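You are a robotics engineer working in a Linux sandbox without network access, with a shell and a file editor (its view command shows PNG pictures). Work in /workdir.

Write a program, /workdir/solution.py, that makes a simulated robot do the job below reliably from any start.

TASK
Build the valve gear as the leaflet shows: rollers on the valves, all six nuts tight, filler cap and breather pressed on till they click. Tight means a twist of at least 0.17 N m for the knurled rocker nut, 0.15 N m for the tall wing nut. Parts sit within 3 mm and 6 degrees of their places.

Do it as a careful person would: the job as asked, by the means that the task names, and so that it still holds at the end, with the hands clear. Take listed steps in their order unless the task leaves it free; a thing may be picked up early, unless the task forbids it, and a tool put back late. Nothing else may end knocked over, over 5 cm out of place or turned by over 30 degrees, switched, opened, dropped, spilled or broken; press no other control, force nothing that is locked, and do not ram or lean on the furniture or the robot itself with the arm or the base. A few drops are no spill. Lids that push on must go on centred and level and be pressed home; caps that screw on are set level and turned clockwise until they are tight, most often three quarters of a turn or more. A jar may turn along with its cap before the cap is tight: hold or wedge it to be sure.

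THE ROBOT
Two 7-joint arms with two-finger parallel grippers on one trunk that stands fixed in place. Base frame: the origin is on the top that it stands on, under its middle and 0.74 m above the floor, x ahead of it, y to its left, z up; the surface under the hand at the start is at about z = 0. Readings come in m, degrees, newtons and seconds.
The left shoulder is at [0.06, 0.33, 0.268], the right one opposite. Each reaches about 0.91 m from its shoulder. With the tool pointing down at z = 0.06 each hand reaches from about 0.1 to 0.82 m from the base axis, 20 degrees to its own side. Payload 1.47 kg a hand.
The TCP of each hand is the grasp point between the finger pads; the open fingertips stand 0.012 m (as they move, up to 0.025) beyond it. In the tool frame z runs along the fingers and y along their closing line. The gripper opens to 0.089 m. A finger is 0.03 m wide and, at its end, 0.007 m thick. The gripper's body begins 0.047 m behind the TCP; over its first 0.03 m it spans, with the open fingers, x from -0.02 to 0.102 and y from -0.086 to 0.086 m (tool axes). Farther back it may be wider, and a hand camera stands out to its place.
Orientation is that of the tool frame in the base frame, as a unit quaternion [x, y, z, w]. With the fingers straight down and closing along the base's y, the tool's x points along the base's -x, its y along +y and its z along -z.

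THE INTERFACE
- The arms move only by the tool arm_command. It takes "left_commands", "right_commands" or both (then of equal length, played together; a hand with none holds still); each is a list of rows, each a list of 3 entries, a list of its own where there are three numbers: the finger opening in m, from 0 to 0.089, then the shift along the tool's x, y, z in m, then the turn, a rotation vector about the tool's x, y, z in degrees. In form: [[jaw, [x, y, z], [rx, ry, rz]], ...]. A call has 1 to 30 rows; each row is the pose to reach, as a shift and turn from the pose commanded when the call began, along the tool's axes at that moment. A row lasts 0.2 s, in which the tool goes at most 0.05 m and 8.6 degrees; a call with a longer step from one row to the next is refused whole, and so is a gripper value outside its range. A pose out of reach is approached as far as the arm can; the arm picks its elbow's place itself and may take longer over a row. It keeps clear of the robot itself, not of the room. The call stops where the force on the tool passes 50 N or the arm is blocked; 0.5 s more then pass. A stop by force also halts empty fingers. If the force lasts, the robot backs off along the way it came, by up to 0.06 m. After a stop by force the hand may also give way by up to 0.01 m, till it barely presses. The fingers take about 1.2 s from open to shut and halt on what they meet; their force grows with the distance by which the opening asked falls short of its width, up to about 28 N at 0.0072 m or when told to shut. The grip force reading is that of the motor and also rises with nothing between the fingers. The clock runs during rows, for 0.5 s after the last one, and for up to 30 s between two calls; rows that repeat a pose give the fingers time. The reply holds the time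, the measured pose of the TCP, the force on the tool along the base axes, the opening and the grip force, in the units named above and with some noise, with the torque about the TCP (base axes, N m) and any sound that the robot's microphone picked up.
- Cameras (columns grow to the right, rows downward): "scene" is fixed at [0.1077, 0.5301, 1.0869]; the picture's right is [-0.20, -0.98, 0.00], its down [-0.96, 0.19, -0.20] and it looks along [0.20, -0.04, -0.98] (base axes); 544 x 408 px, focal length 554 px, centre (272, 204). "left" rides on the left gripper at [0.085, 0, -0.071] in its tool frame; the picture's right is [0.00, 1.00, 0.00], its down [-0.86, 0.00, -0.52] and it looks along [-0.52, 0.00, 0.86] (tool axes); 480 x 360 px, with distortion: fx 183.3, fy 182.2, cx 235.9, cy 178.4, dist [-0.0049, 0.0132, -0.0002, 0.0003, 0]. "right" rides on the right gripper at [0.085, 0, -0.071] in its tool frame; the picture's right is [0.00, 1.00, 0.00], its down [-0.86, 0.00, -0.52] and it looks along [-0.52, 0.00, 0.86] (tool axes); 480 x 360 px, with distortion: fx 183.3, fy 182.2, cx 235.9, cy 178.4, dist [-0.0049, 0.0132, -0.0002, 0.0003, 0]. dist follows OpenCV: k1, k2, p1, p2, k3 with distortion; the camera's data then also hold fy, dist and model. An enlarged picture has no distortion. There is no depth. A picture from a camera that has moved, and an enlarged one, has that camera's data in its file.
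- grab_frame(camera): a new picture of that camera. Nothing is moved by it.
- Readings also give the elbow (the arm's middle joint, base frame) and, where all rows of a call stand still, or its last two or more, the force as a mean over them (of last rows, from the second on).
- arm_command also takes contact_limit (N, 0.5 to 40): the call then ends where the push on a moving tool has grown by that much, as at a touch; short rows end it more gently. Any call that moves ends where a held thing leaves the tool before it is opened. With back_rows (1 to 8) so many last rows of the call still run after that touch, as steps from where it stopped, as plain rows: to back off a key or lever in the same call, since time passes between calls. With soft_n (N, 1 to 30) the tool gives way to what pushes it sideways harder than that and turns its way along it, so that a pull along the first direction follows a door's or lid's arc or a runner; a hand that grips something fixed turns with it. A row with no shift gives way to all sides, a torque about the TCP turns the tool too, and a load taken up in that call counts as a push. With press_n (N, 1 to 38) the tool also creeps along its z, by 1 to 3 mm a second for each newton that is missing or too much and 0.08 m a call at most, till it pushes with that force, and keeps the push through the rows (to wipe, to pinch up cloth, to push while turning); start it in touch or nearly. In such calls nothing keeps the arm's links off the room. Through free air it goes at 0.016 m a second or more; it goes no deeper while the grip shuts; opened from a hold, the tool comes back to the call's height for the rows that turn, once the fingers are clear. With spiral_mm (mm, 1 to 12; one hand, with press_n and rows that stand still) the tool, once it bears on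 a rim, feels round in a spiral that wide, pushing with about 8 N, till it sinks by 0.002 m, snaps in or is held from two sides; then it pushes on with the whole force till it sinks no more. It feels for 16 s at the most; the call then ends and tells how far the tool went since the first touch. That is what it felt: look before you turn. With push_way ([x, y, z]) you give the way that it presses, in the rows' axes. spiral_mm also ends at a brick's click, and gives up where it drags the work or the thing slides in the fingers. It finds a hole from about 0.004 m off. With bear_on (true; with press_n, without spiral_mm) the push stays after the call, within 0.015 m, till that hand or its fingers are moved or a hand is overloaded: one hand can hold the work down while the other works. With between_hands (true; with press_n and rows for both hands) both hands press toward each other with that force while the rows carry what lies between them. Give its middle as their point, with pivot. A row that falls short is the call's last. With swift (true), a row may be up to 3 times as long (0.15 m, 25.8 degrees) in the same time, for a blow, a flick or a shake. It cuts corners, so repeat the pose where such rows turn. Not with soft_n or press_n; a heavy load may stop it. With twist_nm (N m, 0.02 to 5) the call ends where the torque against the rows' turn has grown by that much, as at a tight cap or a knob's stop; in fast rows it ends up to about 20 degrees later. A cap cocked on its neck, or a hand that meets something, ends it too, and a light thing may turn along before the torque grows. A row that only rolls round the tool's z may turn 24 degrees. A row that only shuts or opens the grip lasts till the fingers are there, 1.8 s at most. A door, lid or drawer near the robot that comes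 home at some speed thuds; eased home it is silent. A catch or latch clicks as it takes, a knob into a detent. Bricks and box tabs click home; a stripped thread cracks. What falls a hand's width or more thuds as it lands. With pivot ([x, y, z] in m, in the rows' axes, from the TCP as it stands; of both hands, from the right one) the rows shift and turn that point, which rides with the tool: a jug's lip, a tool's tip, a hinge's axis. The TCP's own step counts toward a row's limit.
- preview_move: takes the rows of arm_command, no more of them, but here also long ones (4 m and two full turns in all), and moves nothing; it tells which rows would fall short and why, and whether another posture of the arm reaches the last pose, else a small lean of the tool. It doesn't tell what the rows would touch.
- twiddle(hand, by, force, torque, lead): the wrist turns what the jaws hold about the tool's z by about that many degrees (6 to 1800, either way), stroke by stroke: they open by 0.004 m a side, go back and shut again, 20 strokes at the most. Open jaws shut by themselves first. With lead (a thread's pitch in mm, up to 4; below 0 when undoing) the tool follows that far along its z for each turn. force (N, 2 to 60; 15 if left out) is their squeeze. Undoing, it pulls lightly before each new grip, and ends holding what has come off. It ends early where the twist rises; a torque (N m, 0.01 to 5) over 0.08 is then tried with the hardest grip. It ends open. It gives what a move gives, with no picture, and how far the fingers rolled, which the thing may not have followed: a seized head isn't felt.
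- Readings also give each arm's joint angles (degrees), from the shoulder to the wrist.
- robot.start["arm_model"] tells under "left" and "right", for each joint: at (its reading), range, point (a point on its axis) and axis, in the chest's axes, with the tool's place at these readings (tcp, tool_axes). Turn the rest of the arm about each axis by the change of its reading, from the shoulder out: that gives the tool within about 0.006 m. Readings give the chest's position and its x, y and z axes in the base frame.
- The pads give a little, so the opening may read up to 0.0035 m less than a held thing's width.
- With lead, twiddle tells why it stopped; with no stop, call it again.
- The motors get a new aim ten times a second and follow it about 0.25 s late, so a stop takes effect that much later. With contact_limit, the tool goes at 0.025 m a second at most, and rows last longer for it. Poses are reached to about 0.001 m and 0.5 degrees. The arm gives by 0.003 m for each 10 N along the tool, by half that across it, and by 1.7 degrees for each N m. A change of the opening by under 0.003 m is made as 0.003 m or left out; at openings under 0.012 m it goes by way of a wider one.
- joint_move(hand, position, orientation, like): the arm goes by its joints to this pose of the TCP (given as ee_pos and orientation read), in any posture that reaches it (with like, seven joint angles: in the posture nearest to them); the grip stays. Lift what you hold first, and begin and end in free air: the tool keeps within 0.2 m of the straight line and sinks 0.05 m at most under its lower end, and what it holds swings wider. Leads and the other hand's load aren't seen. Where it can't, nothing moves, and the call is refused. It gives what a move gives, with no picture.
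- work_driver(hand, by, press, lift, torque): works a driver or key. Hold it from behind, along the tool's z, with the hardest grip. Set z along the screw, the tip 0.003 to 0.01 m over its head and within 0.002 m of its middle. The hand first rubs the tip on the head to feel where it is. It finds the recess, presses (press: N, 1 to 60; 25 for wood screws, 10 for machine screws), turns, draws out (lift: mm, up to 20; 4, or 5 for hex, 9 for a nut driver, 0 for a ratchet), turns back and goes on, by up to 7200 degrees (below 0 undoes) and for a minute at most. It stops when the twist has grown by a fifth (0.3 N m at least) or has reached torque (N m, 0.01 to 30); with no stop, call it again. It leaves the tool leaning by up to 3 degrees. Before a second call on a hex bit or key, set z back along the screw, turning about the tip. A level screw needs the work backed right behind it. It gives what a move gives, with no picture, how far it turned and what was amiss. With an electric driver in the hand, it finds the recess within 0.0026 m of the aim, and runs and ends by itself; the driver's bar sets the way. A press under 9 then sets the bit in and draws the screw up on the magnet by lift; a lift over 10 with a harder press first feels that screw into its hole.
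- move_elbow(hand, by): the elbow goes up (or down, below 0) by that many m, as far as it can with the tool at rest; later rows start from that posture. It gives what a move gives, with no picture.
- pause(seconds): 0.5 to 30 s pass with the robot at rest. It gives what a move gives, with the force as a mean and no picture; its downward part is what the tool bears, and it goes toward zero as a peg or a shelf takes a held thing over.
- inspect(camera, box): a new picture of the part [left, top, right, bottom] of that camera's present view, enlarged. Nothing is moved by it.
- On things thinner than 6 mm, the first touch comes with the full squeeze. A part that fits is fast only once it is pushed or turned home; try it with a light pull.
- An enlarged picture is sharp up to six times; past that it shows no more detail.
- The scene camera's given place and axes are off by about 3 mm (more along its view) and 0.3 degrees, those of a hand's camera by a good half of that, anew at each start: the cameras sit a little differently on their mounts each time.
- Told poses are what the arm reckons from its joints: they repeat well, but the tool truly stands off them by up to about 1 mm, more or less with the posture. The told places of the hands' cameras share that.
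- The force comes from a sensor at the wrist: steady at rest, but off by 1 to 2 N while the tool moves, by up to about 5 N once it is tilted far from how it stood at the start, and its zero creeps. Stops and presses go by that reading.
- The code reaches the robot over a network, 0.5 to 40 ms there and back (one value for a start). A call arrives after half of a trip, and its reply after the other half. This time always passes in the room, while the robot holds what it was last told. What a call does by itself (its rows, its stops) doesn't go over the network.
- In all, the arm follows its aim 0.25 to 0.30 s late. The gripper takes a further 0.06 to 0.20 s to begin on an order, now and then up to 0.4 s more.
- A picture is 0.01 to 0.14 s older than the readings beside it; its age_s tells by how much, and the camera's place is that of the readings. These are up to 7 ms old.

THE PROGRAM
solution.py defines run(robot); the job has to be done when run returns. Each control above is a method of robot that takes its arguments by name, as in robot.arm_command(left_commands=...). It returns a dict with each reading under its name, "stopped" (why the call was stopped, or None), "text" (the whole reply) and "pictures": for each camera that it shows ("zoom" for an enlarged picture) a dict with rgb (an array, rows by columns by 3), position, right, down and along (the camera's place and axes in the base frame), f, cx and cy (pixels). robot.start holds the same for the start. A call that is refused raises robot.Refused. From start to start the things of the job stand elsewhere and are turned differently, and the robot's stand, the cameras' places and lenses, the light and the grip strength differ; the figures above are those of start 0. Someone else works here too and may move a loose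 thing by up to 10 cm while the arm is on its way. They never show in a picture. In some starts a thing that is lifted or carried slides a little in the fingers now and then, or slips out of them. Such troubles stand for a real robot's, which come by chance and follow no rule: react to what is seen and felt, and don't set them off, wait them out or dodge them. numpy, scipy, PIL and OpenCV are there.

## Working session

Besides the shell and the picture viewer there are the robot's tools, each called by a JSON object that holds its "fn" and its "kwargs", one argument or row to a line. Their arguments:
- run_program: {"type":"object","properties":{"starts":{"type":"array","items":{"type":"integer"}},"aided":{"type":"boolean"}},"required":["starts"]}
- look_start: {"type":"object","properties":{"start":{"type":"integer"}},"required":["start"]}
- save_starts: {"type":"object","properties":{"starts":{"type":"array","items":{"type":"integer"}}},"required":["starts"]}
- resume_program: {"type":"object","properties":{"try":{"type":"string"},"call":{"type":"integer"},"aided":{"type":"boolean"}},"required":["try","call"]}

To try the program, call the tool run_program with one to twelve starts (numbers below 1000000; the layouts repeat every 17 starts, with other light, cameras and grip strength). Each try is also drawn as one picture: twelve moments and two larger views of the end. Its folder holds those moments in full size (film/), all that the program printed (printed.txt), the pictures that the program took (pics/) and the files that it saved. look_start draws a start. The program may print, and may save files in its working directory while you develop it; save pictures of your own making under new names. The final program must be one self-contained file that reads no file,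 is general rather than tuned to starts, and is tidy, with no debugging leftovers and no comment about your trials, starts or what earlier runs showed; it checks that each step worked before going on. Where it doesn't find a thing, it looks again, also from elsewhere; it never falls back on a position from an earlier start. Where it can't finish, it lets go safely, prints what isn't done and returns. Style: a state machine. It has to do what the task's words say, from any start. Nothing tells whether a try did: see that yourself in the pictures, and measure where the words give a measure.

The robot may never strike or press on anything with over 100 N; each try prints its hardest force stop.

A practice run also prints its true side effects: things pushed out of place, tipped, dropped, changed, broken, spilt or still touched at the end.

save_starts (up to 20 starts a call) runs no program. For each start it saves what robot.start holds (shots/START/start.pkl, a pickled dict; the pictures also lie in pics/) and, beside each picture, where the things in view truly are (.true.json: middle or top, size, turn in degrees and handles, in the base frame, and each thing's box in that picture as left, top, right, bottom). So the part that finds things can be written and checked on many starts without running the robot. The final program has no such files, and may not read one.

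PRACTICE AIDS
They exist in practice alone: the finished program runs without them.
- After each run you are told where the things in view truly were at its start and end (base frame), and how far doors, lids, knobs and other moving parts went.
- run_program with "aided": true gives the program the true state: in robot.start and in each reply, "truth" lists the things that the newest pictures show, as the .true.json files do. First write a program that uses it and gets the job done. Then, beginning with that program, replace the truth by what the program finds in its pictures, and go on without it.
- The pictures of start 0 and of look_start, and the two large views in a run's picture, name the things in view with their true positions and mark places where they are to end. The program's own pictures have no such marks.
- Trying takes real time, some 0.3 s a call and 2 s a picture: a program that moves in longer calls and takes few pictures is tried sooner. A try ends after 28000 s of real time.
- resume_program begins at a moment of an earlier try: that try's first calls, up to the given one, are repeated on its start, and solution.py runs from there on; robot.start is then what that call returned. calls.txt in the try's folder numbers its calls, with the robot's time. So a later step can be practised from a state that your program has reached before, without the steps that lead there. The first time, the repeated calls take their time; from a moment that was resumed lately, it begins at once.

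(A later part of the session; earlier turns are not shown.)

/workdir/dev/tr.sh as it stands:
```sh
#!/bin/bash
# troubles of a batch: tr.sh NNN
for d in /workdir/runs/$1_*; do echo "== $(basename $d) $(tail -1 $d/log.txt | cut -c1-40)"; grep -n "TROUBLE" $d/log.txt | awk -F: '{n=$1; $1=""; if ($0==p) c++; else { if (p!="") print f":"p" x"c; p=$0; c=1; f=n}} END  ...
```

```bash
cd /workdir; dev/tr.sh 030 30 170
```

```text
== 030_start100 1985 cpu154 FINISH 0 
139: PICK the pushrod guide does not show in the fingers x1
480: PICK the fingers were stopped 0.029 m short of the filler cap x1
== 030_start93 2112 cpu179 FINISH 0 
358: FASTEN the knurled nut does not get tight x1
== 030_start94 1940 cpu175 FINISH 0 
== 030_start95 2150 cpu209 FINISH 0 
392: FASTEN the arm fell short by 0.039 m  stopped in row 5 (left hand)  the force on the tool passed its limit at 54 N (the readings are from after the stop); the comman
462: PICK the wing nut did not come up x1
== 030_start96 2097 cpu180 FINISH 0 
252: PICK the rocker did not come up x1
== 030_start97 1322 cpu380 FINISH 15 pushrod guide
206: PICK the fingers did not close on the pushrod guide x4
253: PICK the pushrod guide is no longer where it was x1
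264: PICK the fingers did not close on the pushrod guide x2
318: PICK the fingers were stopped 0.030 m short of the pushrod guide x1
330: PICK the fingers did not close on the pushrod guide x4
410: IDENTIFY no pushrod guide is in sight x2
== 030_start98 2381 cpu319 FINISH 3 wing nut
136: FIT the arm fell short by 0.060 m  stopped in row 5 (left hand)  the held thing left the tool; the commanded pose is now the measured one x1
439: FIT the arm fell short by 0.046 m  stopped (left hand)  the held thing left the tool; the commanded pose is now the measured one x1
464: PLAN no grasp reaches the wing nut x1
475: PICK the wing nut is no longer where it was x1
486: PICK the fingers did not close on the wing nut x5
588: PLAN no grasp reaches the wing nut x1
622: PICK the fingers did not close on the wing nut x3
== 030_start99 1890 cpu163 FINISH 0 
343: FASTEN the arm fell short by 0.038 m  stopped in row 5 (left hand)  the force on the tool passed its limit at 57 N (the readings are from after the stop); the comman
469: PICK the fingers were stopped 0.009 m short of the filler cap x1
```

```bash
cd /workdir; sed -n 378,400p runs/030_start95/log.txt | cut -c1-260; echo; sed -n 330,350p runs/030_start99/log.txt | cut -c1-260; echo; sed -n 345,375p runs/030_start93/log.txt | cut -c1-260
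```

```text
  pre-grasp 604 <(449.8,677.4,11.8) yaw -179.8 tilt 0.3 m1429 e0.83 t0.99> [ 0.  -0.4  0.4]
  gripped 0.008 [ 0.7  0.4 -0.7] [0.3 0.5 0.2]
  true 
  hold 611 <(449.5,677.2,66.6) yaw -179.6 tilt 0.2 m958 e0.72 t0.97> [-0.5 -0.1 -0.2] [-0.1 -0.1 -0.3] <(449.4,677.2,66.8) yaw -179.5 tilt 0.3 m963 e0.72 t0.96> [-0.5 -0.  -0.4] [-0.3 -0.2 -0.3]
1576 cpu163 FIT 6 gasket
  swing (406.5,677.1,90.2) yaw -89.7 tilt 0.2v [  -4.   20.  -42.  122.   19.   44. -148.] -> (332.8,492.5,160.0) yaw 90.0 tilt 0.1v [-31. -29.   0. 149.  -0.  60.  59.] 1
  true 
  hold 617 <(290.3,493.1,79.5) yaw 0.1 tilt 0.2 m927 e0.75 t0.96> [0.2 0.2 0.1] [-0.1  0.1 -0.1] <(290.3,493.1,79.6) yaw 0.0 tilt 0.4 m926 e0.75 t0.96> [0.2 0.2 0.1] [-0.3  0.2 -0.1]
  head <(289.8,492.7,0.4) yaw 0.1 tilt 0.1 m104 e0.42 t0.52> [-0.1  0.   0.1] error 0.5
  lowered to 16.6 [ 1.1  0.8 -0.6] [-0.06, 0.15, -0.01] 
  true 
  hold 620 <(289.9,492.9,66.8) yaw 0.1 tilt 0.3 m693 e0.73 t0.97> [-0.1  0.1  0.1] [-0.  0. -0.] <(289.9,492.9,66.8) yaw 0.1 tilt 0.3 m694 e0.73 t0.97> [-0.1  0.1  0.2] [-0.   0.1 -0. ]
  holes [16.5 16.4] 0.008
1593 cpu165 FASTEN 6 gasket
TROUBLE FASTEN the arm fell short by 0.039 m: stopped in row 5 (left hand): the force on the tool passed its limit at 54 N (the readings are from after the stop); the commanded pose is now the measured one
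1596 cpu165 RECOVER 6 gasket
1599 cpu165 CHOOSE 6 gasket
1599 cpu165 MEASURE 6 gasket
  examined gasket [625, 627] <(290.4,492.0,50.5) yaw 0.3 tilt 0.3 m2320 e0.66 t0.96> from (289.9,492.9,66.8) yaw 0.1 tilt 0.3
1604 cpu168 PLAN 6 gasket
1604 cpu168 CHOOSE 5 
1604 cpu168 MEASURE 5 cover
  examined cover [629, 631] <(426.7,384.9,1.0) yaw 9.5 tilt 0.3 m2317 e0.65 t0.77> from (427.0,386.6,1.3) yaw 9.7 tilt 2.3

  gripped 0.008 [-0.8  1.   0.9] [-0.2 -0.3 -0.2]
  true 
  hold 520 <(449.3,678.4,67.2) yaw -180.0 tilt 1.3 m910 e0.67 t0.95> [ 0.3  0.2 -0.9] [ 0.4  0.3 -0.1] <(449.1,678.4,67.0) yaw -179.9 tilt 0.5 m980 e0.73 t0.95> [ 0.3  0.4 -0.7] [ 1.1  0.4 -0.2]
1376 cpu124 FIT 6 gasket
  swing (407.2,678.2,91.0) yaw -90.0 tilt 1.9v [  -2.   21.  -45.  121.   19.   46. -148.] -> (332.1,493.6,159.0) yaw 90.1 tilt 0.5v [-31. -29.  -0. 149.   0.  60.  59.] 1
  true 
  hold 527 <(289.7,493.6,81.0) yaw 0.3 tilt 0.6 m887 e0.70 t0.92> [0.2 0.2 0.1] [ 0.1  0.2 -0. ] <(289.7,493.6,80.5) yaw 0.4 tilt 1.2 m920 e0.72 t0.92> [0.2 0.3 0.5] [ 0.8  0.3 -0. ]
  head <(288.7,492.4,-0.9) yaw 0.3 tilt 0.3 m29 e0.37 t0.47> [-0.7 -1.1 -1. ] error 1.2
  lowered to 17.6 [2.7 0.4 3.5] [-0.04, -0.13, -0.14] 
  true 
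  hold 530 <(290.0,493.5,66.8) yaw 0.1 tilt 0.3 m672 e0.73 t0.94> [ 0.3  0.  -0. ] [ 0.1  0.3 -0.1] <(289.9,493.5,66.3) yaw 0.0 tilt 0.7 m683 e0.74 t0.94> [ 0.3 -0.   0.4] [ 0.5  0.5 -0. ]
  holes [17.4 17.9] 0.008
1394 cpu126 FASTEN 6 gasket
TROUBLE FASTEN the arm fell short by 0.038 m: stopped in row 5 (left hand): the force on the tool passed its limit at 57 N (the readings are from after the stop); the commanded pose is now the measured one
1398 cpu126 RECOVER 6 gasket
1400 cpu126 CHOOSE 6 gasket
1400 cpu126 MEASURE 6 gasket
  examined gasket [535, 537] <(289.9,494.9,49.6) yaw -179.8 tilt 0.2 m2281 e0.65 t0.96> from (290.0,493.5,66.8) yaw 0.1 tilt 0.3
1405 cpu130 PLAN 6 gasket
1405 cpu130 CHOOSE 5 
1405 cpu130 MEASURE 5 cover

  true 
  hold 615 <(363.6,555.1,58.7) yaw 3.3 tilt 0.2 m109 e0.78 t0.95> [-0.  -0.3  0. ] [-0.  0.  0.] <(363.7,555.1,58.5) yaw 2.9 tilt 0.8 m111 e0.80 t0.95> [ 0.  -0.3  0.3] [-0.2  0.8  0.4]
1358 cpu126 FIT 7 knurled nut
  true 
  hold 619 <(289.4,352.7,111.9) yaw -30.1 tilt 0.3 m98 e0.73 t0.91> [-0.3  0.3  0.3] [ 0.1  0.1 -0. ] <(288.8,352.8,110.9) yaw -29.7 tilt 1.3 m106 e0.78 t0.93> [-0.9  0.2  1.3] [ 0.6  0.9 -0.4]
  head <(290.6,292.6,0.6) yaw -0.0 tilt 0.2 m458 e0.54 t0.73> [ 0.1 -0.2  0.5] error 0.9
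  lowered to 5.7 [-0.2  0.2  1.3] [-0.04, 0.01, -0.02] stopped in row 10 (left hand): the force
1370 cpu127 FASTEN 7 knurled nut
  twiddle (290.8,352.9,136.2) yaw 179.4 tilt 0.5v 5.2 540.0 None  0.0347
  twiddle (290.2,352.7,132.9) yaw 179.2 tilt 0.1v 1.9 540.0 None  0.0347
  twiddle (290.2,352.4,131.7) yaw 178.9 tilt 0.4v 0.7 540.0 None  0.0347
  twiddle (290.4,352.2,129.5) yaw 179.1 tilt 0.7v -1.5 540.0 None  0.0347
  twiddle (290.6,352.3,133.4) yaw 179.0 tilt 0.7v 2.4 0.0 the grip shut on nothing  0.0
TROUBLE FASTEN the knurled nut does not get tight
1522 cpu127 RECOVER 7 knurled nut
1525 cpu127 CHOOSE 7 knurled nut
1525 cpu127 MEASURE 7 knurled nut
  examined knurled nut [637, 639] <(290.3,352.5,93.5) yaw 2.7 tilt 2.6 m185 e0.81 t0.74> from (289.4,352.6,94.1) yaw -30.1 tilt 0.3
  third view 641 <(290.3,352.4,94.0) yaw 160.5 tilt 2.4 m249 e0.80 t0.66>
1532 cpu130 PLAN 7 knurled nut
  plan seat (290.2,352.7,125.0) yaw -4.5 tilt 0.0v G (0.0,0.0,31.0) yaw -165.0 tilt 0.0v w 0.022 open 0.034 0.6
1532 cpu131 PICK 7 knurled nut
  pre-grasp 644 <(290.4,352.7,94.1) yaw 160.6 tilt 0.0 m103 e0.70 t0.99> [ 0.2 -0.   0.1]
  gripped 0.0227 [-0.4 -1.2  1.1] [-0.1 -0.1  0.1]
1545 cpu131 FASTEN 7 knurled nut
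  twiddle (290.2,352.6,124.9) yaw -31.4 tilt 0.1v -0.3 10.0 the twist at the wrist rose to the torque asked for  0.0344
1560 cpu131 CHECK 7 knurled nut
  check [653] <(290.7,352.5,94.1) yaw 160.1 tilt 2.6 m109 e0.76 t0.98> [ 0.6 -0.2 -0. ] 
1560 cpu131 CHOOSE 6 
1560 cpu131 MEASURE 6 gasket
1560 cpu131 PLAN 6 gasket
```

```bash
cd /workdir; sed -n 185,345p runs/030_start97/log.txt | cut -c1-230
```

```text
  examined pushrod guide [313, 315] <(281.1,134.1,66.4) yaw 99.1 tilt 19.3 m86 e0.20 t0.78> from (289.9,135.8,60.7) yaw -0.9 tilt 1.8
   recognised [313, 315] 50 pushrod guide <(255.0,123.6,50.0) yaw 121.6 tilt 0.0 m48 e0.11 t0.77> guide:48
533 cpu155 IDENTIFY 15 
known: cover [433, -106, 45] 1.37; d nut [230, 245, 18] 1.33; d nut [273, 316, 16] 1.24; asket [450, 277, 14] 1.57; d nut [393, 434, 9] 1.36; d nut [156, 130, 10] 1.58; ocker [102, 214, 9] 1.45; ocker [166, 30, 8] 1.41; guide [248
  examined pushrod guide [317, 319] <(243.0,92.3,98.0) yaw 153.3 tilt 89.1v m230 e0.54 t1.00> from (253.1,93.5,66.9) yaw 167.7 tilt 82.4
   recognised [317, 319] 50 pushrod guide <(239.1,77.7,9.0) yaw -151.6 tilt 75.5 m263 e0.58 t0.84> ocker:221 guide:263 ather:105
  swing (205.5,5.5,163.2) yaw 48.0 tilt 28.4v [ 44.   3.  32. 125. -16.  78. 133.] -> (219.8,81.3,146.3) yaw -176.8 tilt 24.0v [ 92. -44. -17. 160. -40.  63. -80.] 1
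  third view 323 <(239.1,77.8,9.2) yaw -159.1 tilt 75.4 m284 e0.51 t0.67>
556 cpu164 IDENTIFY 15 
known: cover [433, -106, 45] 1.37; d nut [230, 245, 18] 1.33; d nut [273, 316, 16] 1.24; asket [450, 277, 14] 1.57; d nut [393, 434, 9] 1.36; d nut [156, 130, 10] 1.58; ocker [102, 214, 9] 1.45; ocker [166, 30, 8] 1.41; guide [315
  examined pushrod guide [326, 328] <(316.6,132.4,41.1) yaw 0.1 tilt 9.3 m200 e0.37 t1.00> from (314.6,132.4,49.9) yaw 0.1 tilt 0.0
   recognised [326, 328] 50 pushrod guide <(312.6,150.6,49.7) yaw 86.2 tilt 0.1 m72 e0.08 t0.83> guide:72 ocker:27
561 cpu171 IDENTIFY 15 
known: cover [433, -106, 45] 1.37; d nut [230, 245, 18] 1.33; d nut [273, 316, 16] 1.24; asket [450, 277, 14] 1.57; d nut [393, 434, 9] 1.36; d nut [156, 130, 10] 1.58; ocker [102, 214, 9] 1.45; ocker [166, 30, 8] 1.41; guide [234
561 cpu171 CHOOSE 15 
561 cpu171 MEASURE 15 pushrod guide
561 cpu171 PLAN 15 pushrod guide
  plan move (220.1,79.8,32.4) yaw -178.6 tilt 9.6v G (-16.8,0.0,24.0) yaw 0.0 tilt 67.5v w 0.058 open 0.07 7.2
561 cpu171 PICK 15 pushrod guide
  pre-grasp 331 <(237.9,77.7,10.1) yaw -159.6 tilt 75.4 m-2 e0.41 t0.32> [-1.2 -0.1 -0. ]
  gripped 0.0 [-0.6  0.  -0.1] [ 0.3  0.2 -0.1]
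TROUBLE PICK the fingers did not close on the pushrod guide
578 cpu171 RECOVER 15 pushrod guide
580 cpu171 CHOOSE 15 pushrod guide
580 cpu171 MEASURE 15 pushrod guide
  examined pushrod guide [338, 340] <(230.7,81.1,-1.5) yaw -2.5 tilt 88.1 m254 e0.92 t0.75> from (237.9,77.7,10.1) yaw -159.6 tilt 75.4
  third view 343 <(230.7,80.9,-1.4) yaw 0.2 tilt 87.9 m347 e0.81 t0.71>
590 cpu174 PLAN 15 pushrod guide
  plan move (223.0,80.9,27.4) yaw -179.9 tilt 2.1v G (-19.7,0.0,-6.9) yaw 0.0 tilt 90.0 w 0.058 open 0.066 8.1
590 cpu174 PICK 15 pushrod guide
  pre-grasp 346 <(232.9,83.1,8.1) yaw 0.6 tilt 87.9 m13 e0.64 t0.20> [2.2 2.2 0.1]
  gripped 0.0 [-1.3  1.8 10.3] [-0.1 -0.4  2.7]
TROUBLE PICK the fingers did not close on the pushrod guide
600 cpu174 RECOVER 15 pushrod guide
603 cpu174 CHOOSE 15 pushrod guide
603 cpu174 MEASURE 15 pushrod guide
  examined pushrod guide [353, 355] <(230.3,75.5,12.1) yaw -177.6 tilt 89.9v m191 e0.66 t0.62> from (232.9,83.1,8.1) yaw 0.6 tilt 87.9
  swing (223.5,83.5,143.9) yaw -179.5 tilt 24.0v [ 80. -36. -12. 166. -41.  49. -82.] -> (235.9,47.1,145.9) yaw 90.5 tilt 6.0v [ 57. -29.  -1. 150.   4.  54. 145.] 1
  third view 359 <(240.2,75.3,12.1) yaw 173.5 tilt 89.8 m244 e0.68 t0.56>
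620 cpu176 PLAN 15 pushrod guide
  plan move (216.3,75.3,29.1) yaw 0.1 tilt 22.3v G (-16.8,0.0,24.0) yaw 180.0 tilt 67.5v w 0.058 open 0.07 8.3
620 cpu177 PICK 15 pushrod guide
  pre-grasp 363 <(243.5,75.4,12.2) yaw 173.7 tilt 89.8 m41 e0.88 t0.50> [3.4 0.  0.1]
  gripped 0.0 [-0.1 -0.3 -0.6] [0.1 0.3 0.2]
TROUBLE PICK the fingers did not close on the pushrod guide
632 cpu177 RECOVER 15 pushrod guide
634 cpu177 CHOOSE 15 pushrod guide
634 cpu177 MEASURE 15 pushrod guide
  examined pushrod guide [370, 372] <(242.4,78.8,3.3) yaw -0.9 tilt 39.5 m185 e0.66 t0.87> from (243.5,75.4,12.2) yaw 173.7 tilt 89.8
  swing (189.1,67.1,139.4) yaw 45.2 tilt 13.1v [ 61. -39.   6. 170.  -0.  37. 112.] -> (224.9,78.9,143.2) yaw -179.8 tilt 24.0v [ 91. -42. -17. 159. -40.  63. -83.] 1
  third view 376 <(242.3,78.8,2.8) yaw -2.4 tilt 39.3 m169 e0.52 t0.64>
648 cpu179 PLAN 15 pushrod guide
  plan seat (220.0,78.0,27.2) yaw 178.9 tilt 16.9v G (-4.0,0.0,30.5) yaw 180.0 tilt 22.5v w 0.058 open 0.062 7.3
648 cpu179 PICK 15 pushrod guide
  pre-grasp 379 <(240.3,81.1,5.9) yaw -0.3 tilt 39.3 m38 e0.44 t0.50> [-2.1  2.3 -0.3]
  gripped 0.0 [-2.6 -1.7  3.5] [-0.4 -1.5  1.4]
TROUBLE PICK the fingers did not close on the pushrod guide
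656 cpu180 RECOVER 15 pushrod guide
659 cpu180 CHOOSE 15 pushrod guide
659 cpu180 MEASURE 15 pushrod guide
  swing (256.1,102.2,143.2) yaw -134.0 tilt 6.2v [ 80. -29. -27. 156. -24.  54. -63.] -> (238.3,52.5,143.6) yaw 91.0 tilt 6.0v [ 56. -30.  -1. 151.   4.  54. 144.] 1
  examined pushrod guide [387, 391] <(231.0,72.7,-1.2) yaw -1.9 tilt 84.8 m213 e0.94 t0.67> from (240.3,81.1,5.9) yaw -0.3 tilt 39.3
  swing (238.2,52.5,143.4) yaw 91.1 tilt 5.8v [ 56. -24.  -0. 156.   5.  43. 144.] -> (221.6,74.1,135.4) yaw -178.8 tilt 24.0v [ 92. -41. -18. 158. -40.  63. -82.] 1
  third view 395 <(231.4,72.7,-1.7) yaw -0.1 tilt 82.6 m295 e0.78 t0.67>
679 cpu182 PLAN 15 pushrod guide
  plan move (218.6,72.7,25.7) yaw -179.9 tilt 18.7v G (-19.3,-0.0,-10.4) yaw -0.0 tilt 78.7 w 0.058 open 0.066 11.1
679 cpu182 PICK 15 pushrod guide
  pre-grasp 398 <(233.0,75.0,8.1) yaw 2.0 tilt 82.6 m27 e0.37 t0.52> [1.6 2.3 0.1]
TROUBLE PICK the pushrod guide is no longer where it was
681 cpu183 RECOVER 15 pushrod guide
684 cpu183 CHOOSE 15 pushrod guide
684 cpu183 MEASURE 15 pushrod guide
  examined pushrod guide [401, 403] <(240.4,80.6,-0.0) yaw -10.2 tilt 88.3v m266 e0.92 t0.78> from (231.4,72.7,7.9) yaw -0.1 tilt 82.6
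  third view 405 <(230.5,81.1,-1.1) yaw -3.0 tilt 87.8 m361 e0.79 t0.77>
693 cpu185 PLAN 15 pushrod guide
  plan move (222.8,81.1,27.5) yaw -179.9 tilt 2.3v G (-19.7,0.0,-6.9) yaw -1.9 tilt 90.0 w 0.058 open 0.066 10.9
693 cpu185 PICK 15 pushrod guide
  pre-grasp 409 <(232.9,83.2,8.2) yaw -2.8 tilt 87.8 m15 e0.64 t0.21> [2.4 2.2 0.2]
  gripped 0.0 [-0.5  2.7 11.7] [ 0.6 -1.   2.8]
TROUBLE PICK the fingers did not close on the pushrod guide
704 cpu185 RECOVER 15 pushrod guide
706 cpu185 CHOOSE 15 pushrod guide
706 cpu185 SEARCH 15 pushrod guide
  swing (469.4,204.8,254.4) yaw -135.0 tilt 12.0v [ 102.  -32.  -77.  116.  -20.   77. -101.] -> (452.9,-44.6,242.8) yaw -138.7 tilt 21.5v [  42.    2.   -2.  117.   20.   45. -110.] 1
   recognised [424] 27 knurled nut <(257.4,-136.7,38.1) yaw -38.4 tilt 64.4v m24 e0.14 t1.00> d nut:24
  swing (108.5,478.9,256.0) yaw -93.4 tilt 12.1v [ -10.  -78.  -36.  150.  -25.  109. -118.] -> (60.7,168.0,255.0) yaw 176.6 tilt 12.0v [  51.  -68.   12.  157.   21.   98. -127.] 1
735 cpu190 IDENTIFY 15 pushrod guide
known: cover [433, -106, 45] 1.37; d nut [230, 245, 18] 1.33; d nut [273, 316, 16] 1.24; asket [450, 277, 14] 1.57; d nut [393, 434, 9] 1.36; d nut [156, 130, 10] 1.58; ocker [102, 214, 9] 1.45; ocker [166, 30, 8] 1.41;
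735 cpu190 SEARCH 15 pushrod guide
   recognised [446] 27 knurled nut <(276.1,327.2,7.6) yaw -7.3 tilt 6.7 m45 e0.81 t1.00> d nut:45
  swing (265.4,272.7,254.0) yaw -79.7 tilt 12.0v [ 30. -65. -19. 158.  -7.  79. -58.] -> (-97.8,320.4,231.5) yaw -125.4 tilt 30.6v [ 93. -99.  54. 144.  30. 122. -20.] 1
  swing (-97.2,319.9,231.4) yaw -125.4 tilt 30.4v [ 94. -97.  54. 144.  29. 121. -18.] -> (329.3,148.1,215.8) yaw -125.4 tilt 12.0v [  29.  -27.   -3.  145.   12.   64. -104.] 1
  on head 462 pushrod guide <(290.8,48.8,59.6) yaw -0.5 tilt 5.3 m123 e0.40 t0.93> <(242.8,92.5,68.4) yaw 166.8 tilt 82.5v m116 e0.51 t1.00>
  on head 462 rocker
  on head 462 breather
  on head 462 filler cap
778 cpu216 IDENTIFY 15 pushrod guide
known: cover [433, -106, 45] 1.37; d nut [230, 245, 18] 1.33; d nut [273, 316, 16] 1.24; asket [450, 277, 14] 1.57; d nut [393, 434, 9] 1.36; d nut [156, 130, 10] 1.58; ocker [102, 214, 9] 1.45; ocker [166, 30, 8] 1.41; guide [290
  examined pushrod guide [464, 466] <(298.8,49.7,48.5) yaw 0.0 tilt 0.1 m173 e0.34 t0.95> from (290.8,48.8,59.6) yaw -0.5 tilt 5.3
   recognised [464, 466] 50 pushrod guide <(272.7,52.3,49.6) yaw -0.3 tilt 0.1 m90 e0.19 t0.87> guide:90
  impossible pushrod guide (298.8,49.7,48.5) yaw 0.0 tilt 0.1 0.6790787743277275
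802 cpu220 IDENTIFY 15 pushrod guide
known: cover [433, -106, 45] 1.37; d nut [230, 245, 18] 1.33; d nut [273, 316, 16] 1.24; asket [450, 277, 14] 1.57; d nut [393, 434, 9] 1.36; d nut [156, 130, 10] 1.58; ocker [102, 214, 9] 1.45; ocker [166, 30, 8] 1.41; guide [248
  examined pushrod guide [468, 471] <(242.0,80.7,71.7) yaw 175.5 tilt 16.3 m238 e0.34 t0.94> from (252.7,92.5,67.1) yaw 166.8 tilt 82.5
   recognised [468, 471] 50 pushrod guide <(229.5,111.6,2.5) yaw 169.1 tilt 84.5v m323 e0.83 t0.92> ocker:182 guide:323 ather:106
  third view 473 <(239.5,111.6,1.5) yaw 177.6 tilt 84.5 m356 e0.63 t0.80>
821 cpu229 IDENTIFY 15 pushrod guide
known: cover [433, -106, 45] 1.37; d nut [230, 245, 18] 1.33; d nut [273, 316, 16] 1.24; asket [450, 277, 14] 1.57; d nut [393, 434, 9] 1.36; d nut [156, 130, 10] 1.58; ocker [102, 214, 9] 1.45; ocker [166, 30, 8] 1.41; guide [315
  examined pushrod guide [475, 477] <(308.2,131.2,56.4) yaw 88.4 tilt 11.4 m168 e0.16 t1.00> from (314.6,132.4,49.9) yaw 0.1 tilt 0.0
   recognised [475, 477] 50 pushrod guide <(312.3,174.5,49.9) yaw 86.9 tilt 0.0 m95 e0.06 t0.92> guide:95 ocker:21
826 cpu236 IDENTIFY 15 pushrod guide
known: cover [433, -106, 45] 1.37; d nut [230, 245, 18] 1.33; d nut [273, 316, 16] 1.24; asket [450, 277, 14] 1.57; d nut [393, 434, 9] 1.36; d nut [156, 130, 10] 1.58; ocker [102, 214, 9] 1.45; ocker [166, 30, 8] 1.41; guide [235
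826 cpu236 CHOOSE 15 pushrod guide
826 cpu236 MEASURE 15 pushrod guide
826 cpu236 PLAN 15 pushrod guide
  plan move (217.3,111.4,27.2) yaw -179.9 tilt 17.0v G (-16.8,-0.0,24.0) yaw 0.0 tilt 67.5v w 0.058 open 0.07 9.7
826 cpu236 PICK 15 pushrod guide
  swing (350.6,224.9,150.0) yaw -125.7 tilt 28.9v [  22.  -23.  -19.  154.   26.   55. -136.] -> (217.3,111.4,72.2) yaw -179.9 tilt 17.0v [ 97. -53. -27. 160. -40.  72. -86.] 1
  pre-grasp 482 <(241.4,110.7,8.3) yaw 177.9 tilt 84.5 m69 e0.59 t0.52> [ 1.9 -0.9  0.2]
  gripped 0.0 [-1.  -1.7  3.4] [ 0.5 -0.1  1.4]
TROUBLE PICK the fingers did not close on the pushrod guide
846 cpu236 RECOVER 15 pushrod guide
848 cpu236 CHOOSE 15 pushrod guide
848 cpu236 MEASURE 15 pushrod guide
  swing (235.8,139.2,142.9) yaw -89.5 tilt 6.0v [ 79. -37. -28. 160. -23.  61. -21.] -> (237.0,82.2,142.6) yaw 90.5 tilt 6.0v [ 53. -36.  -1. 155.   4.  57. 141.] 1
  examined pushrod guide [489, 494] <(229.1,100.5,3.6) yaw -179.8 tilt 81.1v m274 e0.82 t0.77> from (241.4,110.7,8.3) yaw 177.9 tilt 84.5
  swing (237.7,83.2,142.5) yaw 90.4 tilt 6.0v [ 50. -30.   2. 161.   7.  44. 138.] -> (219.7,101.0,139.0) yaw -179.6 tilt 24.0v [103. -52. -27. 161. -48.  73. -77.] 1
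  third view 498 <(239.1,100.8,3.1) yaw 175.4 tilt 81.5 m265 e0.59 t0.64>
868 cpu239 PLAN 15 pushrod guide
  plan move (218.4,100.6,26.9) yaw -0.2 tilt 25.3v G (-15.4,0.0,23.2) yaw 180.0 tilt 56.3v w 0.058 open 0.062 10.1
868 cpu239 PICK 15 pushrod guide
  swing (219.9,101.4,139.1) yaw -179.5 tilt 24.1v [ 98. -45. -30. 168. -54.  59. -73.] -> (218.4,100.4,71.9) yaw -0.2 tilt 25.3v [105. -52. -27. 161. -49.  74. 104.] 1
  pre-grasp 503 <(241.5,98.2,8.2) yaw 175.3 tilt 81.5 m27 e0.83 t0.34> [ 2.4 -2.6  0. ]
TROUBLE PICK the fingers were stopped 0.030 m short of the pushrod guide
879 cpu239 RECOVER 15 pushrod guide
882 cpu239 CHOOSE 15 pushrod guide
882 cpu239 MEASURE 15 pushrod guide
  examined pushrod guide [508, 510] <(230.5,93.8,11.9) yaw -130.1 tilt 89.9v m218 e0.81 t0.70> from (241.5,98.2,8.2) yaw 175.3 tilt 81.5
  swing (235.7,69.9,143.5) yaw 88.4 tilt 5.9v [ 84. -32. -31. 159. -18.  46. 157.] -> (221.1,91.9,148.0) yaw 178.2 tilt 24.0v [ 90. -46. -17. 161. -40.  65. -86.] 1
  third view 515 <(240.5,94.0,12.0) yaw -160.3 tilt 89.8 m283 e0.71 t0.61>
899 cpu241 PLAN 15 pushrod guide
  plan move (216.6,94.0,29.0) yaw -179.9 tilt 22.3v G (-16.8,0.0,24.0) yaw 0.0 tilt 67.5v w 0.058 open 0.066 11.3
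899 cpu242 PICK 15 pushrod guide
  pre-grasp 518 <(242.0,91.2,12.4) yaw -157.4 tilt 89.8 m50 e0.56 t0.45> [ 1.6 -2.8  0.4]
  gripped 0.0 [-0.1 -0.5 -0.4] [0.4 0.  0.2]
TROUBLE PICK the fingers did not close on the pushrod guide
908 cpu242 RECOVER 15 pushrod guide
911 cpu242 CHOOSE 15 pushrod guide
911 cpu242 MEASURE 15 pushrod guide
  examined pushrod guide [525, 527] <(230.7,98.4,-1.7) yaw -3.1 tilt 88.8 m256 e0.94 t0.79> from (242.0,91.2,12.4) yaw -157.4 tilt 89.8
  third view 529 <(230.7,98.4,-1.6) yaw -1.5 tilt 88.5 m347 e0.81 t0.73>
920 cpu244 PLAN 15 pushrod guide
  plan move (223.2,98.4,27.5) yaw -179.9 tilt 1.5v G (-19.6,-0.0,-7.0) yaw 0.4 tilt 90.0 w 0.058 open 0.066 12.2
920 cpu244 PICK 15 pushrod guide
  pre-grasp 532 <(233.2,100.0,7.9) yaw -1.5 tilt 88.5 m16 e0.65 t0.20> [ 2.6  1.6 -0.1]
  gripped 0.0 [-1.8  2.2 11.9] [ 0.6 -0.7  3.1]
TROUBLE PICK the fingers did not close on the pushrod guide
931 cpu245 RECOVER 15 pushrod guide
934 cpu245 CHOOSE 15 pushrod guide
934 cpu245 MEASURE 15 pushrod guide
  examined pushrod guide [539, 541] <(230.7,92.7,12.2) yaw -169.7 tilt 89.6v m200 e0.68 t0.63> from (233.2,100.0,7.9) yaw -1.5 tilt 88.5
```

```bash
cd /workdir; sed -n 1,60p runs/030_start97/log.txt | cut -c1-420; sed -n 155,186p runs/030_start97/log.txt | cut -c1-300
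```

```text
0 cpu0 GET_READY 20 
  swing (336.3,200.4,392.5) yaw 180.0 tilt 0.0v [  51.  -34.  -17.  119.   -9.   94. -144.] -> (360.0,300.0,420.0) yaw 180.0 tilt 20.0v [  63.  -22.  -45.   98.   -8.  117. -159.] 1
station <(290.2,95.0,-0.9) yaw 0.2 tilt 0.1 m6663 e0.56 t0.82>
leaflet (231.0,-4.0,0.0) yaw 0.5 tilt 0.0
   recognised [5] 262 cover <(430.4,-104.6,3.1) yaw -13.1 tilt 4.0 m1299 e0.55 t0.90> cover:1299
   recognised [5] 248 gasket <(450.6,279.2,4.2) yaw -179.8 tilt 0.6 m1323 e0.79 t0.99> asket:1323
   recognised [5] 248 gasket <(347.9,-249.0,1.0) yaw 34.8 tilt 3.8 m-99 e0.08 t0.14> asket:-99
  swing (357.0,95.0,234.4) yaw 179.7 tilt 12.1v [  68.  -11.  -31.  125.    2.   74. -143.] -> (290.2,147.1,240.3) yaw 90.0 tilt 24.0v [ 28. -47.  -4. 158.  22.  61. 105.] 1
  head view 8 (290.2,94.1,-2.8) yaw 0.1 tilt 0.1
  head view 12 (291.5,90.1,-2.1) yaw 0.1 tilt 0.1
  head view 14 (289.1,90.5,-2.9) yaw 0.1 tilt 0.1
  head view 17 (287.8,95.1,-2.4) yaw 0.1 tilt 0.1
calibrated (289.7,92.4,-0.1) yaw 0.1 tilt 0.0 [-2.   0.2 -3. ]
33 cpu11 SEARCH 20 
  swing (150.1,-39.1,254.5) yaw -90.1 tilt 12.1v [ 70. -27.   4. 142.   6.  54. -19.] -> (109.9,146.6,264.2) yaw -90.1 tilt 6.0v [ 70. -55.   4. 151.   2.  89. -18.] 1
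   recognised [24] 27 knurled nut <(229.7,244.9,10.3) yaw 2.9 tilt 2.5 m99 e0.66 t0.97> d nut:99
   recognised [25] 27 knurled nut <(272.4,315.7,8.8) yaw 10.5 tilt 1.3 m96 e0.62 t1.00> d nut:96
  swing (121.5,469.3,255.5) yaw -90.1 tilt 12.0v [  -1.  -84.  -37.  151.  -26.  111. -105.] -> (206.4,-16.0,236.9) yaw -90.5 tilt 28.6v [ 60.   2.  -2. 113.  14.  90. -33.] 1
   recognised [41] 27 knurled nut <(236.2,-20.1,20.3) yaw 10.6 tilt 27.6v m-17 e0.37 t0.07> d nut:-17
62 cpu19 IDENTIFY 20 
known: cover [433, -106, 45] 1.37; asket [451, 279, 6] 1.69; d nut [230, 245, 18] 1.33; d nut [273, 316, 16] 1.24;
62 cpu19 SEARCH 20 
  swing (446.3,-127.0,263.1) yaw -90.8 tilt 6.0v [ 58.  30. -10.  69.   1.  85. -42.] -> (71.9,170.3,264.2) yaw 179.2 tilt 6.0v [117. -71. -12. 156. -16.  96. -69.] 1
   recognised [56] 27 knurled nut <(280.5,244.1,22.9) yaw -9.7 tilt 14.8v m13 e0.39 t0.78> d nut:13
   recognised [60] 74 pushrod guide <(350.2,218.5,-0.6) yaw 87.6 tilt 1.5 m285 e0.98 t1.00> guide:285 ocker:94 d nut:36 ather:38 r cap:-34
   recognised [61] 27 knurled nut <(378.8,217.0,2.5) yaw 5.1 tilt 51.6 m-56 e0.10 t0.01> d nut:-56
  swing (447.4,180.7,257.3) yaw 177.5 tilt 12.3v [ 115.  -77.  -61.  124.  -58.   94. -116.] -> (24.5,512.3,238.3) yaw 178.1 tilt 28.2v [-106.  -33.   -2.  144.    4.   97.   68.] 1
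  swing (24.0,512.9,238.7) yaw 178.3 tilt 28.3v [-103.  -33.   -4.  144.    4.   96.   69.] -> (272.1,-234.8,264.0) yaw -91.7 tilt 6.0v [ 70.  33.   0.  65.  -2.  88. -21.] 1
  on head 84 pushrod guide <(290.4,136.8,59.1) yaw 1.8 tilt 2.1 m127 e0.42 t0.95> <(242.1,92.4,62.9) yaw 167.2 tilt 81.6v m119 e0.53 t1.00> <(333.8,182.1,13.1) yaw 14.3 tilt 84.1 m100 e0.41 t1.00> <(241.6,109.5,59.5) yaw 177.6 tilt 83.2v m98 e0.41 t0.98>
  on head 84 rocker
  on head 84 knurled nut <(264.2,72.4,43.5) yaw -1.1 tilt 13.6 m105 e0.74 t0.95> <(265.2,153.5,52.4) yaw 0.9 tilt 13.6 m99 e0.66 t0.99> <(264.2,30.8,51.1) yaw -0.8 tilt 8.5 m95 e0.64 t0.94> <(263.7,113.8,51.3) yaw 0.0 tilt 1.9 m90 e0.76 t0.95> <(262.6,70.5,57.5) yaw -0.5 tilt 11.0 m81 e0.70 t0.92>
  on head 84 breather
  on head 84 filler cap
122 cpu52 IDENTIFY 20 
known: cover [433, -106, 45] 1.37; asket [451, 279, 6] 1.69; d nut [230, 245, 18] 1.33; d nut [273, 316, 16] 1.24; d nut [279, 243, 16] 0.79; guide [350, 218, 4] 1.95; guide [290, 137, 64] 0.90; guide [247, 92, 62] 0.85; guide [339, 182, 14] 0.80; d nut [263, 71, 51] 0.90; d nut [264, 155, 60] 0.85; d nut [264, 30, 58] 0.80;
  examined pushrod guide [87, 89] <(282.3,131.9,63.0) yaw 94.3 tilt 21.7 m148 e0.14 t0.97> from (290.4,136.8,59.1) yaw 1.8 tilt 2.1
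   recognised [87, 89] 50 pushrod guide <(259.5,129.4,58.0) yaw -52.4 tilt 90.0v m14 e0.04 t0.75> guide:14
149 cpu55 IDENTIFY 20 
known: cover [433, -106, 45] 1.37; asket [451, 279, 6] 1.69; d nut [230, 245, 18] 1.33; d nut [273, 316, 16] 1.24; d nut [279, 243, 16] 0.79; guide [350, 218, 4] 1.95; guide [247, 92, 62] 0.85; guide [339, 182, 14] 0.80; d nut [263, 71, 51] 0.90; d nut [264, 155, 60] 0.85; d nut [264, 30, 58] 0.80;
  examined knurled nut [92, 94] <(268.5,77.4,50.6) yaw -5.0 tilt 38.4 m69 e0.73 t0.95> from (264.2,72.4,43.5) yaw -142.3 tilt 13.6
  impossible knurled nut (268.5,77.4,50.6) yaw -127.5 tilt 38.4 1.4608866507876148
157 cpu57 IDENTIFY 20 
known: cover [433, -106, 45] 1.37; asket [451, 279, 6] 1.69; d nut [230, 245, 18] 1.33; d nut [273, 316, 16] 1.24; d nut [279, 243, 16] 0.79; guide [350, 218, 4] 1.95; guide [247, 92, 62] 0.85; guide [339, 182, 14] 0.80; d nut [264, 155, 60] 0.85; d nut [264, 30, 58] 0.80;
  examined pushrod guide [96, 98] <(251.7,97.5,42.2) yaw -0.0 tilt 11.2 m207 e0.30 t0.99> from (252.0,92.4,61.5) yaw 167.2 tilt 81.6
   recognised [96, 98] 50 breather <(265.5,79.6,16.8) yaw -102.7 tilt 74.5 m101 e0.34 t0.91> ather:101 ocker:28 guide:77 d nut:28
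  impossible breather (265.5,79.6,16.8) yaw 167.0 tilt 74.5 0.6885994531050031
163 cpu66 IDENTIFY 20 
known: cover [433, -106, 45] 1.37; asket [451, 279, 6] 1.69; d nut [230, 245, 18] 1.33; d nut [273, 316, 16] 1.24; d nut [279, 243, 16] 0.79; guide [350, 218, 4] 1.95; guide [339, 182, 14] 0.80; d nut [264, 155, 60] 0.85; d nut [264, 30, 58] 0.80;
  examined knurled nut [101, 103] <(264.7,152.1,78.7) yaw -25.3 tilt 5.5v m96 e0.60 t0.97> from (265.2,153.5,52.4) yaw 129.8 tilt 13.6
  impossible knurled nut (264.7,152.1,78.7) yaw -150.3 tilt 5.5v 1.2028951477045502
176 cpu68 IDENTIFY 20 
known: cover [433, -106, 45] 1.37; asket [451, 279, 6] 1.69; d nut [230, 245, 18] 1.33; d nut [273, 316, 16] 1.24; d nut [279, 243, 16] 0.79; guide [350, 218, 4] 1.95; guide [339, 182, 14] 0.80; d nut [264, 30, 58] 0.80;
  examined pushrod guide [105, 107] <(333.8,177.7,58.2) yaw 72.6 tilt 90.0v m30 e0.08 t0.78> from (333.8,182.1,13.1) yaw 14.3 tilt 84.1
   recognised [105, 107] 50 breather <(312.0,179.5,18.1) yaw 84.7 tilt 86.4 m51 e0.42 t0.66> d nut:39 ather:51 ocker:44 guide:29
  impossible breather (312.0,179.5,18.1) yaw -4.5 tilt 86.4 0.8305814781418553
182 cpu78 IDENTIFY 20 
known: cover [433, -106, 45] 1.37; asket [451, 279, 6] 1.69; d nut [230, 245, 18] 1.33; d nut [273, 316, 16] 1.24; d nut [279, 243, 16] 0.79; guide [350, 218, 4] 1.95; d nut [264, 30, 58] 0.80;
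  examined knurled nut [110, 112] <(264.9,29.2,61.4) yaw 1.8 tilt 12.1 m92 e0.75 t0.93> from (264.2,30.8,51.1) yaw -126.4 tilt 8.5
  impossible knurled nut (264.9,29.2,61.4) yaw 90.0 tilt 12.1 1.4911233086452138
197 cpu80 IDENTIFY 20 
  head <(289.3,92.2,-0.3) yaw 0.1 tilt 0.0 m684 e0.55 t0.65> [-0.3 -0.3 -0.3] error 0.5
  lowered to -0.5 [-1.5  0.7  4.4] [0.05, -0.07, -0.01] 
414 cpu110 FASTEN 16 pushrod guide
417 cpu110 CHECK 16 pushrod guide
  check [253] <(315.1,52.1,49.3) yaw 0.1 tilt 0.2 m63 e0.82 t0.35> [ 0.4 -0.4 -0.6] 
417 cpu110 CHOOSE 15 
417 cpu110 SEARCH 15 
  swing (476.9,311.8,248.1) yaw 0.9 tilt 24.1v [  5.  10.  -3. 100.   1.  94.   2.] -> (150.7,-110.5,257.7) yaw 134.6 tilt 12.8v [  76.  -10.   -2.  125.   12.   59. -158.] 1
  swing (150.8,-110.5,257.8) yaw 134.8 tilt 12.7v [  74.  -10.   -0.  125.   13.   59. -158.] -> (106.3,113.3,255.0) yaw 134.8 tilt 12.0v [  73.  -43.   -1.  147.    5.   87. -154.] 1
  swing (106.3,113.7,255.8) yaw 134.7 tilt 12.3v [  73.  -42.   -1.  146.    5.   87. -154.] -> (563.2,292.7,254.7) yaw 89.7 tilt 12.0v [  7.   7.   2. 104. -13.  71. 104.] 1
   recognised [271] 35 knurled nut <(393.7,434.1,1.5) yaw 2.2 tilt 5.5 m106 e0.68 t0.95> guide:85 ocker:50 d nut:106 ather:34 r cap:-65
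  swing (105.8,460.3,248.2) yaw 44.4 tilt 23.9v [-12. -61. -32. 149. -20. 110.  18.] -> (201.3,14.8,257.8) yaw -179.4 tilt 12.8v [  68.  -15.    1.  126.   -5.   81. -109.] 1
   recognised [282] 31 knurled nut <(156.3,130.0,2.9) yaw -9.1 tilt 2.5 m106 e0.79 t0.85> guide:-107 d nut:106 ather:3 r cap:-71
   recognised [283] 76 rocker <(102.2,214.3,-0.8) yaw 117.7 tilt 0.6 m293 e0.72 t0.92> guide:-16 ocker:293 d nut:-25 ather:-68 r cap:90
469 cpu122 IDENTIFY 15 
known: cover [433, -106, 45] 1.37; d nut [230, 245, 18] 1.33; d nut [273, 316, 16] 1.24; asket [450, 277, 14] 1.57; d nut [393, 434, 9] 1.36; d nut [156, 130, 10] 1.58; ocker [102, 214, 9] 1.45;
469 cpu122 SEARCH 15 
   recognised [291] 52 rocker <(166.4,30.1,-1.2) yaw -79.8 tilt 0.4 m247 e0.71 t0.95> guide:-33 ocker:247 d nut:-7 ather:-68 r cap:104
view failed no clear way leads there
view failed no clear way leads there
view failed no clear way leads there
view failed no clear way leads there
  swing (436.5,-250.6,225.5) yaw 2.3 tilt 28.5v [ 63.  56.  11.  37. -37.  92.  75.] -> (-118.4,406.3,222.1) yaw 2.6 tilt 30.0v [103. -85.  57. 138.  37. 129. 129.] 1
  swing (-118.0,405.8,222.7) yaw 2.8 tilt 30.2v [102. -86.  57. 138.  37. 129. 128.] -> (221.4,89.1,215.8) yaw 2.8 tilt 12.0v [ 62. -41.   2. 155. -11.  61.  71.] 1
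  on head 310 pushrod guide <(289.9,135.8,60.7) yaw -0.9 tilt 1.8 m119 e0.41 t0.91> <(243.2,93.5,68.2) yaw 167.7 tilt 82.4v m115 e0.52 t1.00>
  on head 310 rocker
  on head 310 breather
  on head 310 filler cap
508 cpu151 IDENTIFY 15 
known: cover [433, -106, 45] 1.37; d nut [230, 245, 18] 1.33; d nut [273, 316, 16] 1.24; asket [450, 277, 14] 1.57; d nut [393, 434, 9] 1.36; d nut [156, 130, 10] 1.58; ocker [102, 214, 9] 1.45; ocker [166, 30, 8] 1.41; guide [290, 136, 66] 0.90; guide [248, 93, 68] 0.85; guide [315, 132, 55] 0.70;
  examined pushrod guide [313, 315] <(281.1,134.1,66.4) yaw 99.1 tilt 19.3 m86 e0.20 t0.78> from (289.9,135.8,60.7) yaw -0.9 tilt 1.8
   recognised [313, 315] 50 pushrod guide <(255.0,123.6,50.0) yaw 121.6 tilt 0.0 m48 e0.11 t0.77> guide:48
```

View /workdir/runs/030_start97/film.png

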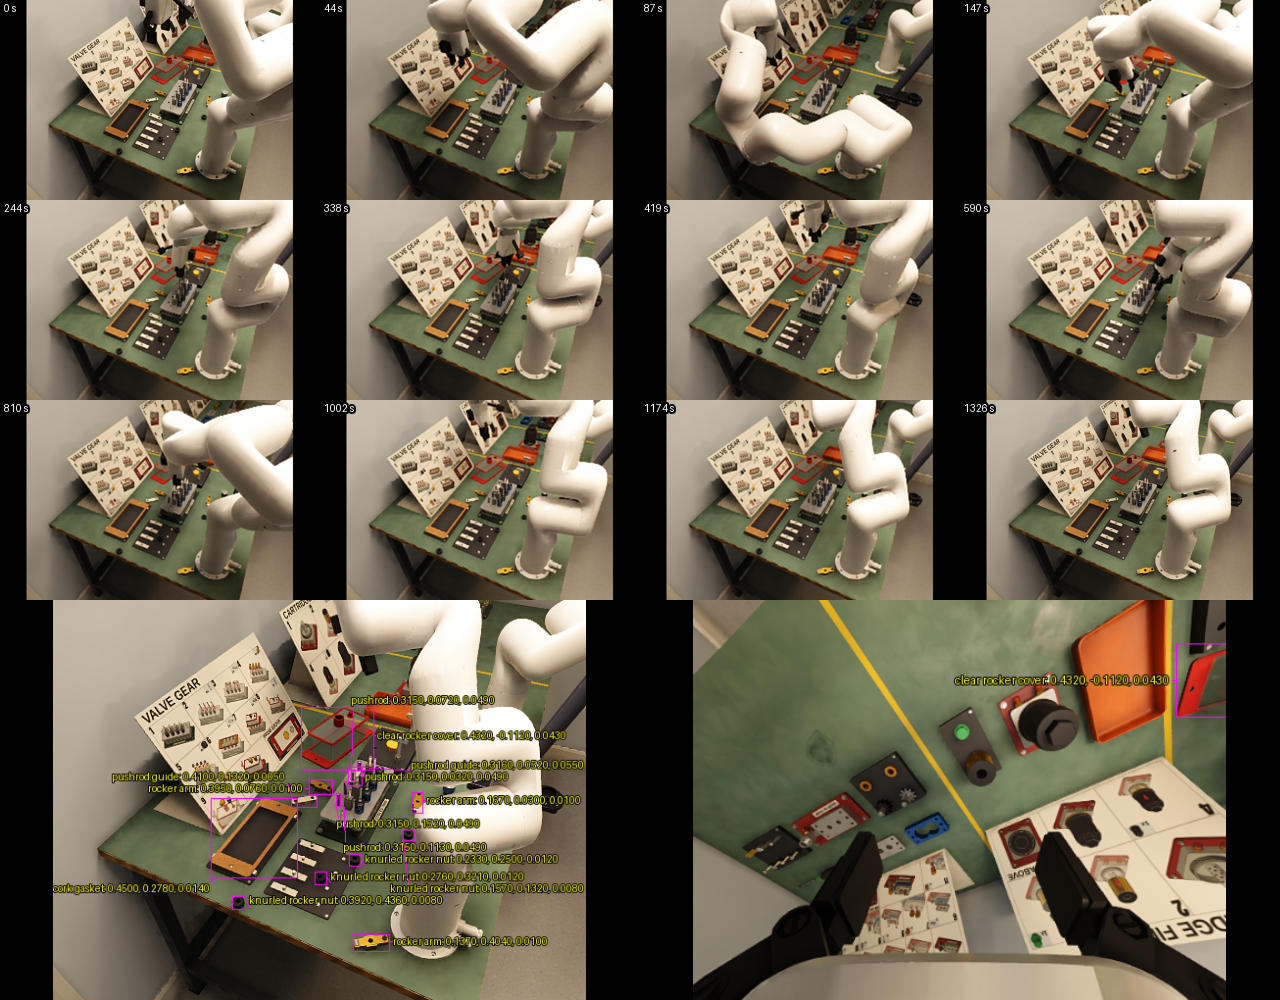

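```bash
cd /workdir; grep -h -A1 "^station" runs/030_*/log.txt runs/026_*/log.txt | grep -v "^--" | paste - - | cut -c1-160; grep -n "LEAFLET\b\|leaflet" dev/src/*.py | cut -c1-200
```

```text
station <(291.6,496.0,0.4) yaw 0.2 tilt 0.1 m6231 e0.55 t0.80>	leaflet (247.3,18.0,0.0) yaw -1.0 tilt 0.0
station <(289.3,293.5,0.7) yaw 0.2 tilt 0.1 m5570 e0.49 t0.78>	leaflet (241.0,-30.0,0.0) yaw 0.0 tilt 0.0
station <(242.8,545.3,0.4) yaw 0.0 tilt 0.1 m5808 e0.52 t0.79>	leaflet (232.8,14.0,0.0) yaw 1.0 tilt 0.0
station <(290.0,495.4,0.8) yaw 0.2 tilt 0.1 m6078 e0.47 t0.82>	leaflet (243.1,6.0,0.0) yaw -0.5 tilt 0.0
station <(241.6,344.9,0.4) yaw 0.3 tilt 0.1 m6767 e0.58 t0.83>	leaflet (244.3,-20.0,0.0) yaw 1.0 tilt 0.0
station <(290.2,95.0,-0.9) yaw 0.2 tilt 0.1 m6663 e0.56 t0.82>	leaflet (231.0,-4.0,0.0) yaw 0.5 tilt 0.0
station <(291.7,491.7,0.4) yaw 0.1 tilt 0.0 m6517 e0.52 t0.83>	leaflet (236.3,40.0,0.0) yaw -0.5 tilt 0.0
station <(289.0,494.8,0.5) yaw 0.4 tilt 0.1 m5780 e0.51 t0.79>	leaflet (234.0,-40.0,0.0) yaw -1.5 tilt 0.0
station <(288.5,496.1,0.8) yaw 0.1 tilt 0.1 m5285 e0.44 t0.78>	leaflet (250.8,-28.0,0.0) yaw -0.5 tilt 0.0
station <(289.8,395.2,1.0) yaw 0.2 tilt 0.1 m5781 e0.52 t0.78>	leaflet (247.9,-8.0,0.0) yaw -1.0 tilt 0.0
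station <(241.7,43.6,-0.1) yaw -0.1 tilt 0.1 m6655 e0.50 t0.85>	leaflet (237.5,14.0,0.0) yaw -2.0 tilt 0.0
station <(291.4,494.4,0.7) yaw -0.1 tilt 0.1 m5358 e0.45 t0.78>	leaflet (248.1,-6.0,0.0) yaw 0.5 tilt 0.0
station <(243.2,445.0,-0.0) yaw 0.1 tilt 0.0 m6173 e0.45 t0.83>	leaflet (244.4,-24.0,0.0) yaw 1.0 tilt 0.0
station <(290.3,193.2,1.2) yaw 0.0 tilt 0.1 m6128 e0.53 t0.80>	leaflet (236.6,10.0,0.0) yaw 2.5 tilt 0.0
station <(289.7,391.6,0.0) yaw -0.0 tilt 0.0 m6479 e0.54 t0.82>	leaflet (247.8,-14.0,0.0) yaw -1.0 tilt 0.0
station <(291.0,393.9,0.6) yaw 0.2 tilt 0.1 m5870 e0.52 t0.79>	leaflet (245.3,16.0,0.0) yaw -1.0 tilt 0.0
dev/src/10_math.py:1:"""Builds the valve gear shown on the leaflet.
dev/src/10_math.py:4:A state machine takes the parts in the leaflet's order through: find, pick, fit, fasten, check.
dev/src/30_tables.py:57:LEAFLET = Shape([moved(turn(Y, 25), block((0, 6), (-219, 219), heights, "cream"))
dev/src/45_bench.py:39:        self.leaflet = None  # its pose in the station's frame
dev/src/45_bench.py:53:            fixed += [(LEAFLET, self.station @ self.leaflet)]
dev/src/45_bench.py:100:        """Which points lie where a part can be: over the bench, but not behind the leaflet or in the robot."""
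dev/src/45_bench.py:101:        behind, along, _ = carry(inverse(self.station @ self.leaflet), points).T
dev/src/47_search.py:35:def find_leaflet(picture, station):
dev/src/47_search.py:36:    """The pose, in the station's frame, of the middle of the leaflet's foot: where the bench's green ends."""
dev/src/47_search.py:169:                bench.robot.solids + (LEAFLET.solids.at(bench.leaflet) + HEAD.solids).at(bench.station) + picture.hand)
dev/src/70_job.py:72:                bench.station, bench.leaflet, arm.chain.wall = station, find_leaflet(wide, station), station @ WALL
dev/src/70_job.py:73:                say('leaflet', show(bench.leaflet))  #DBG
```

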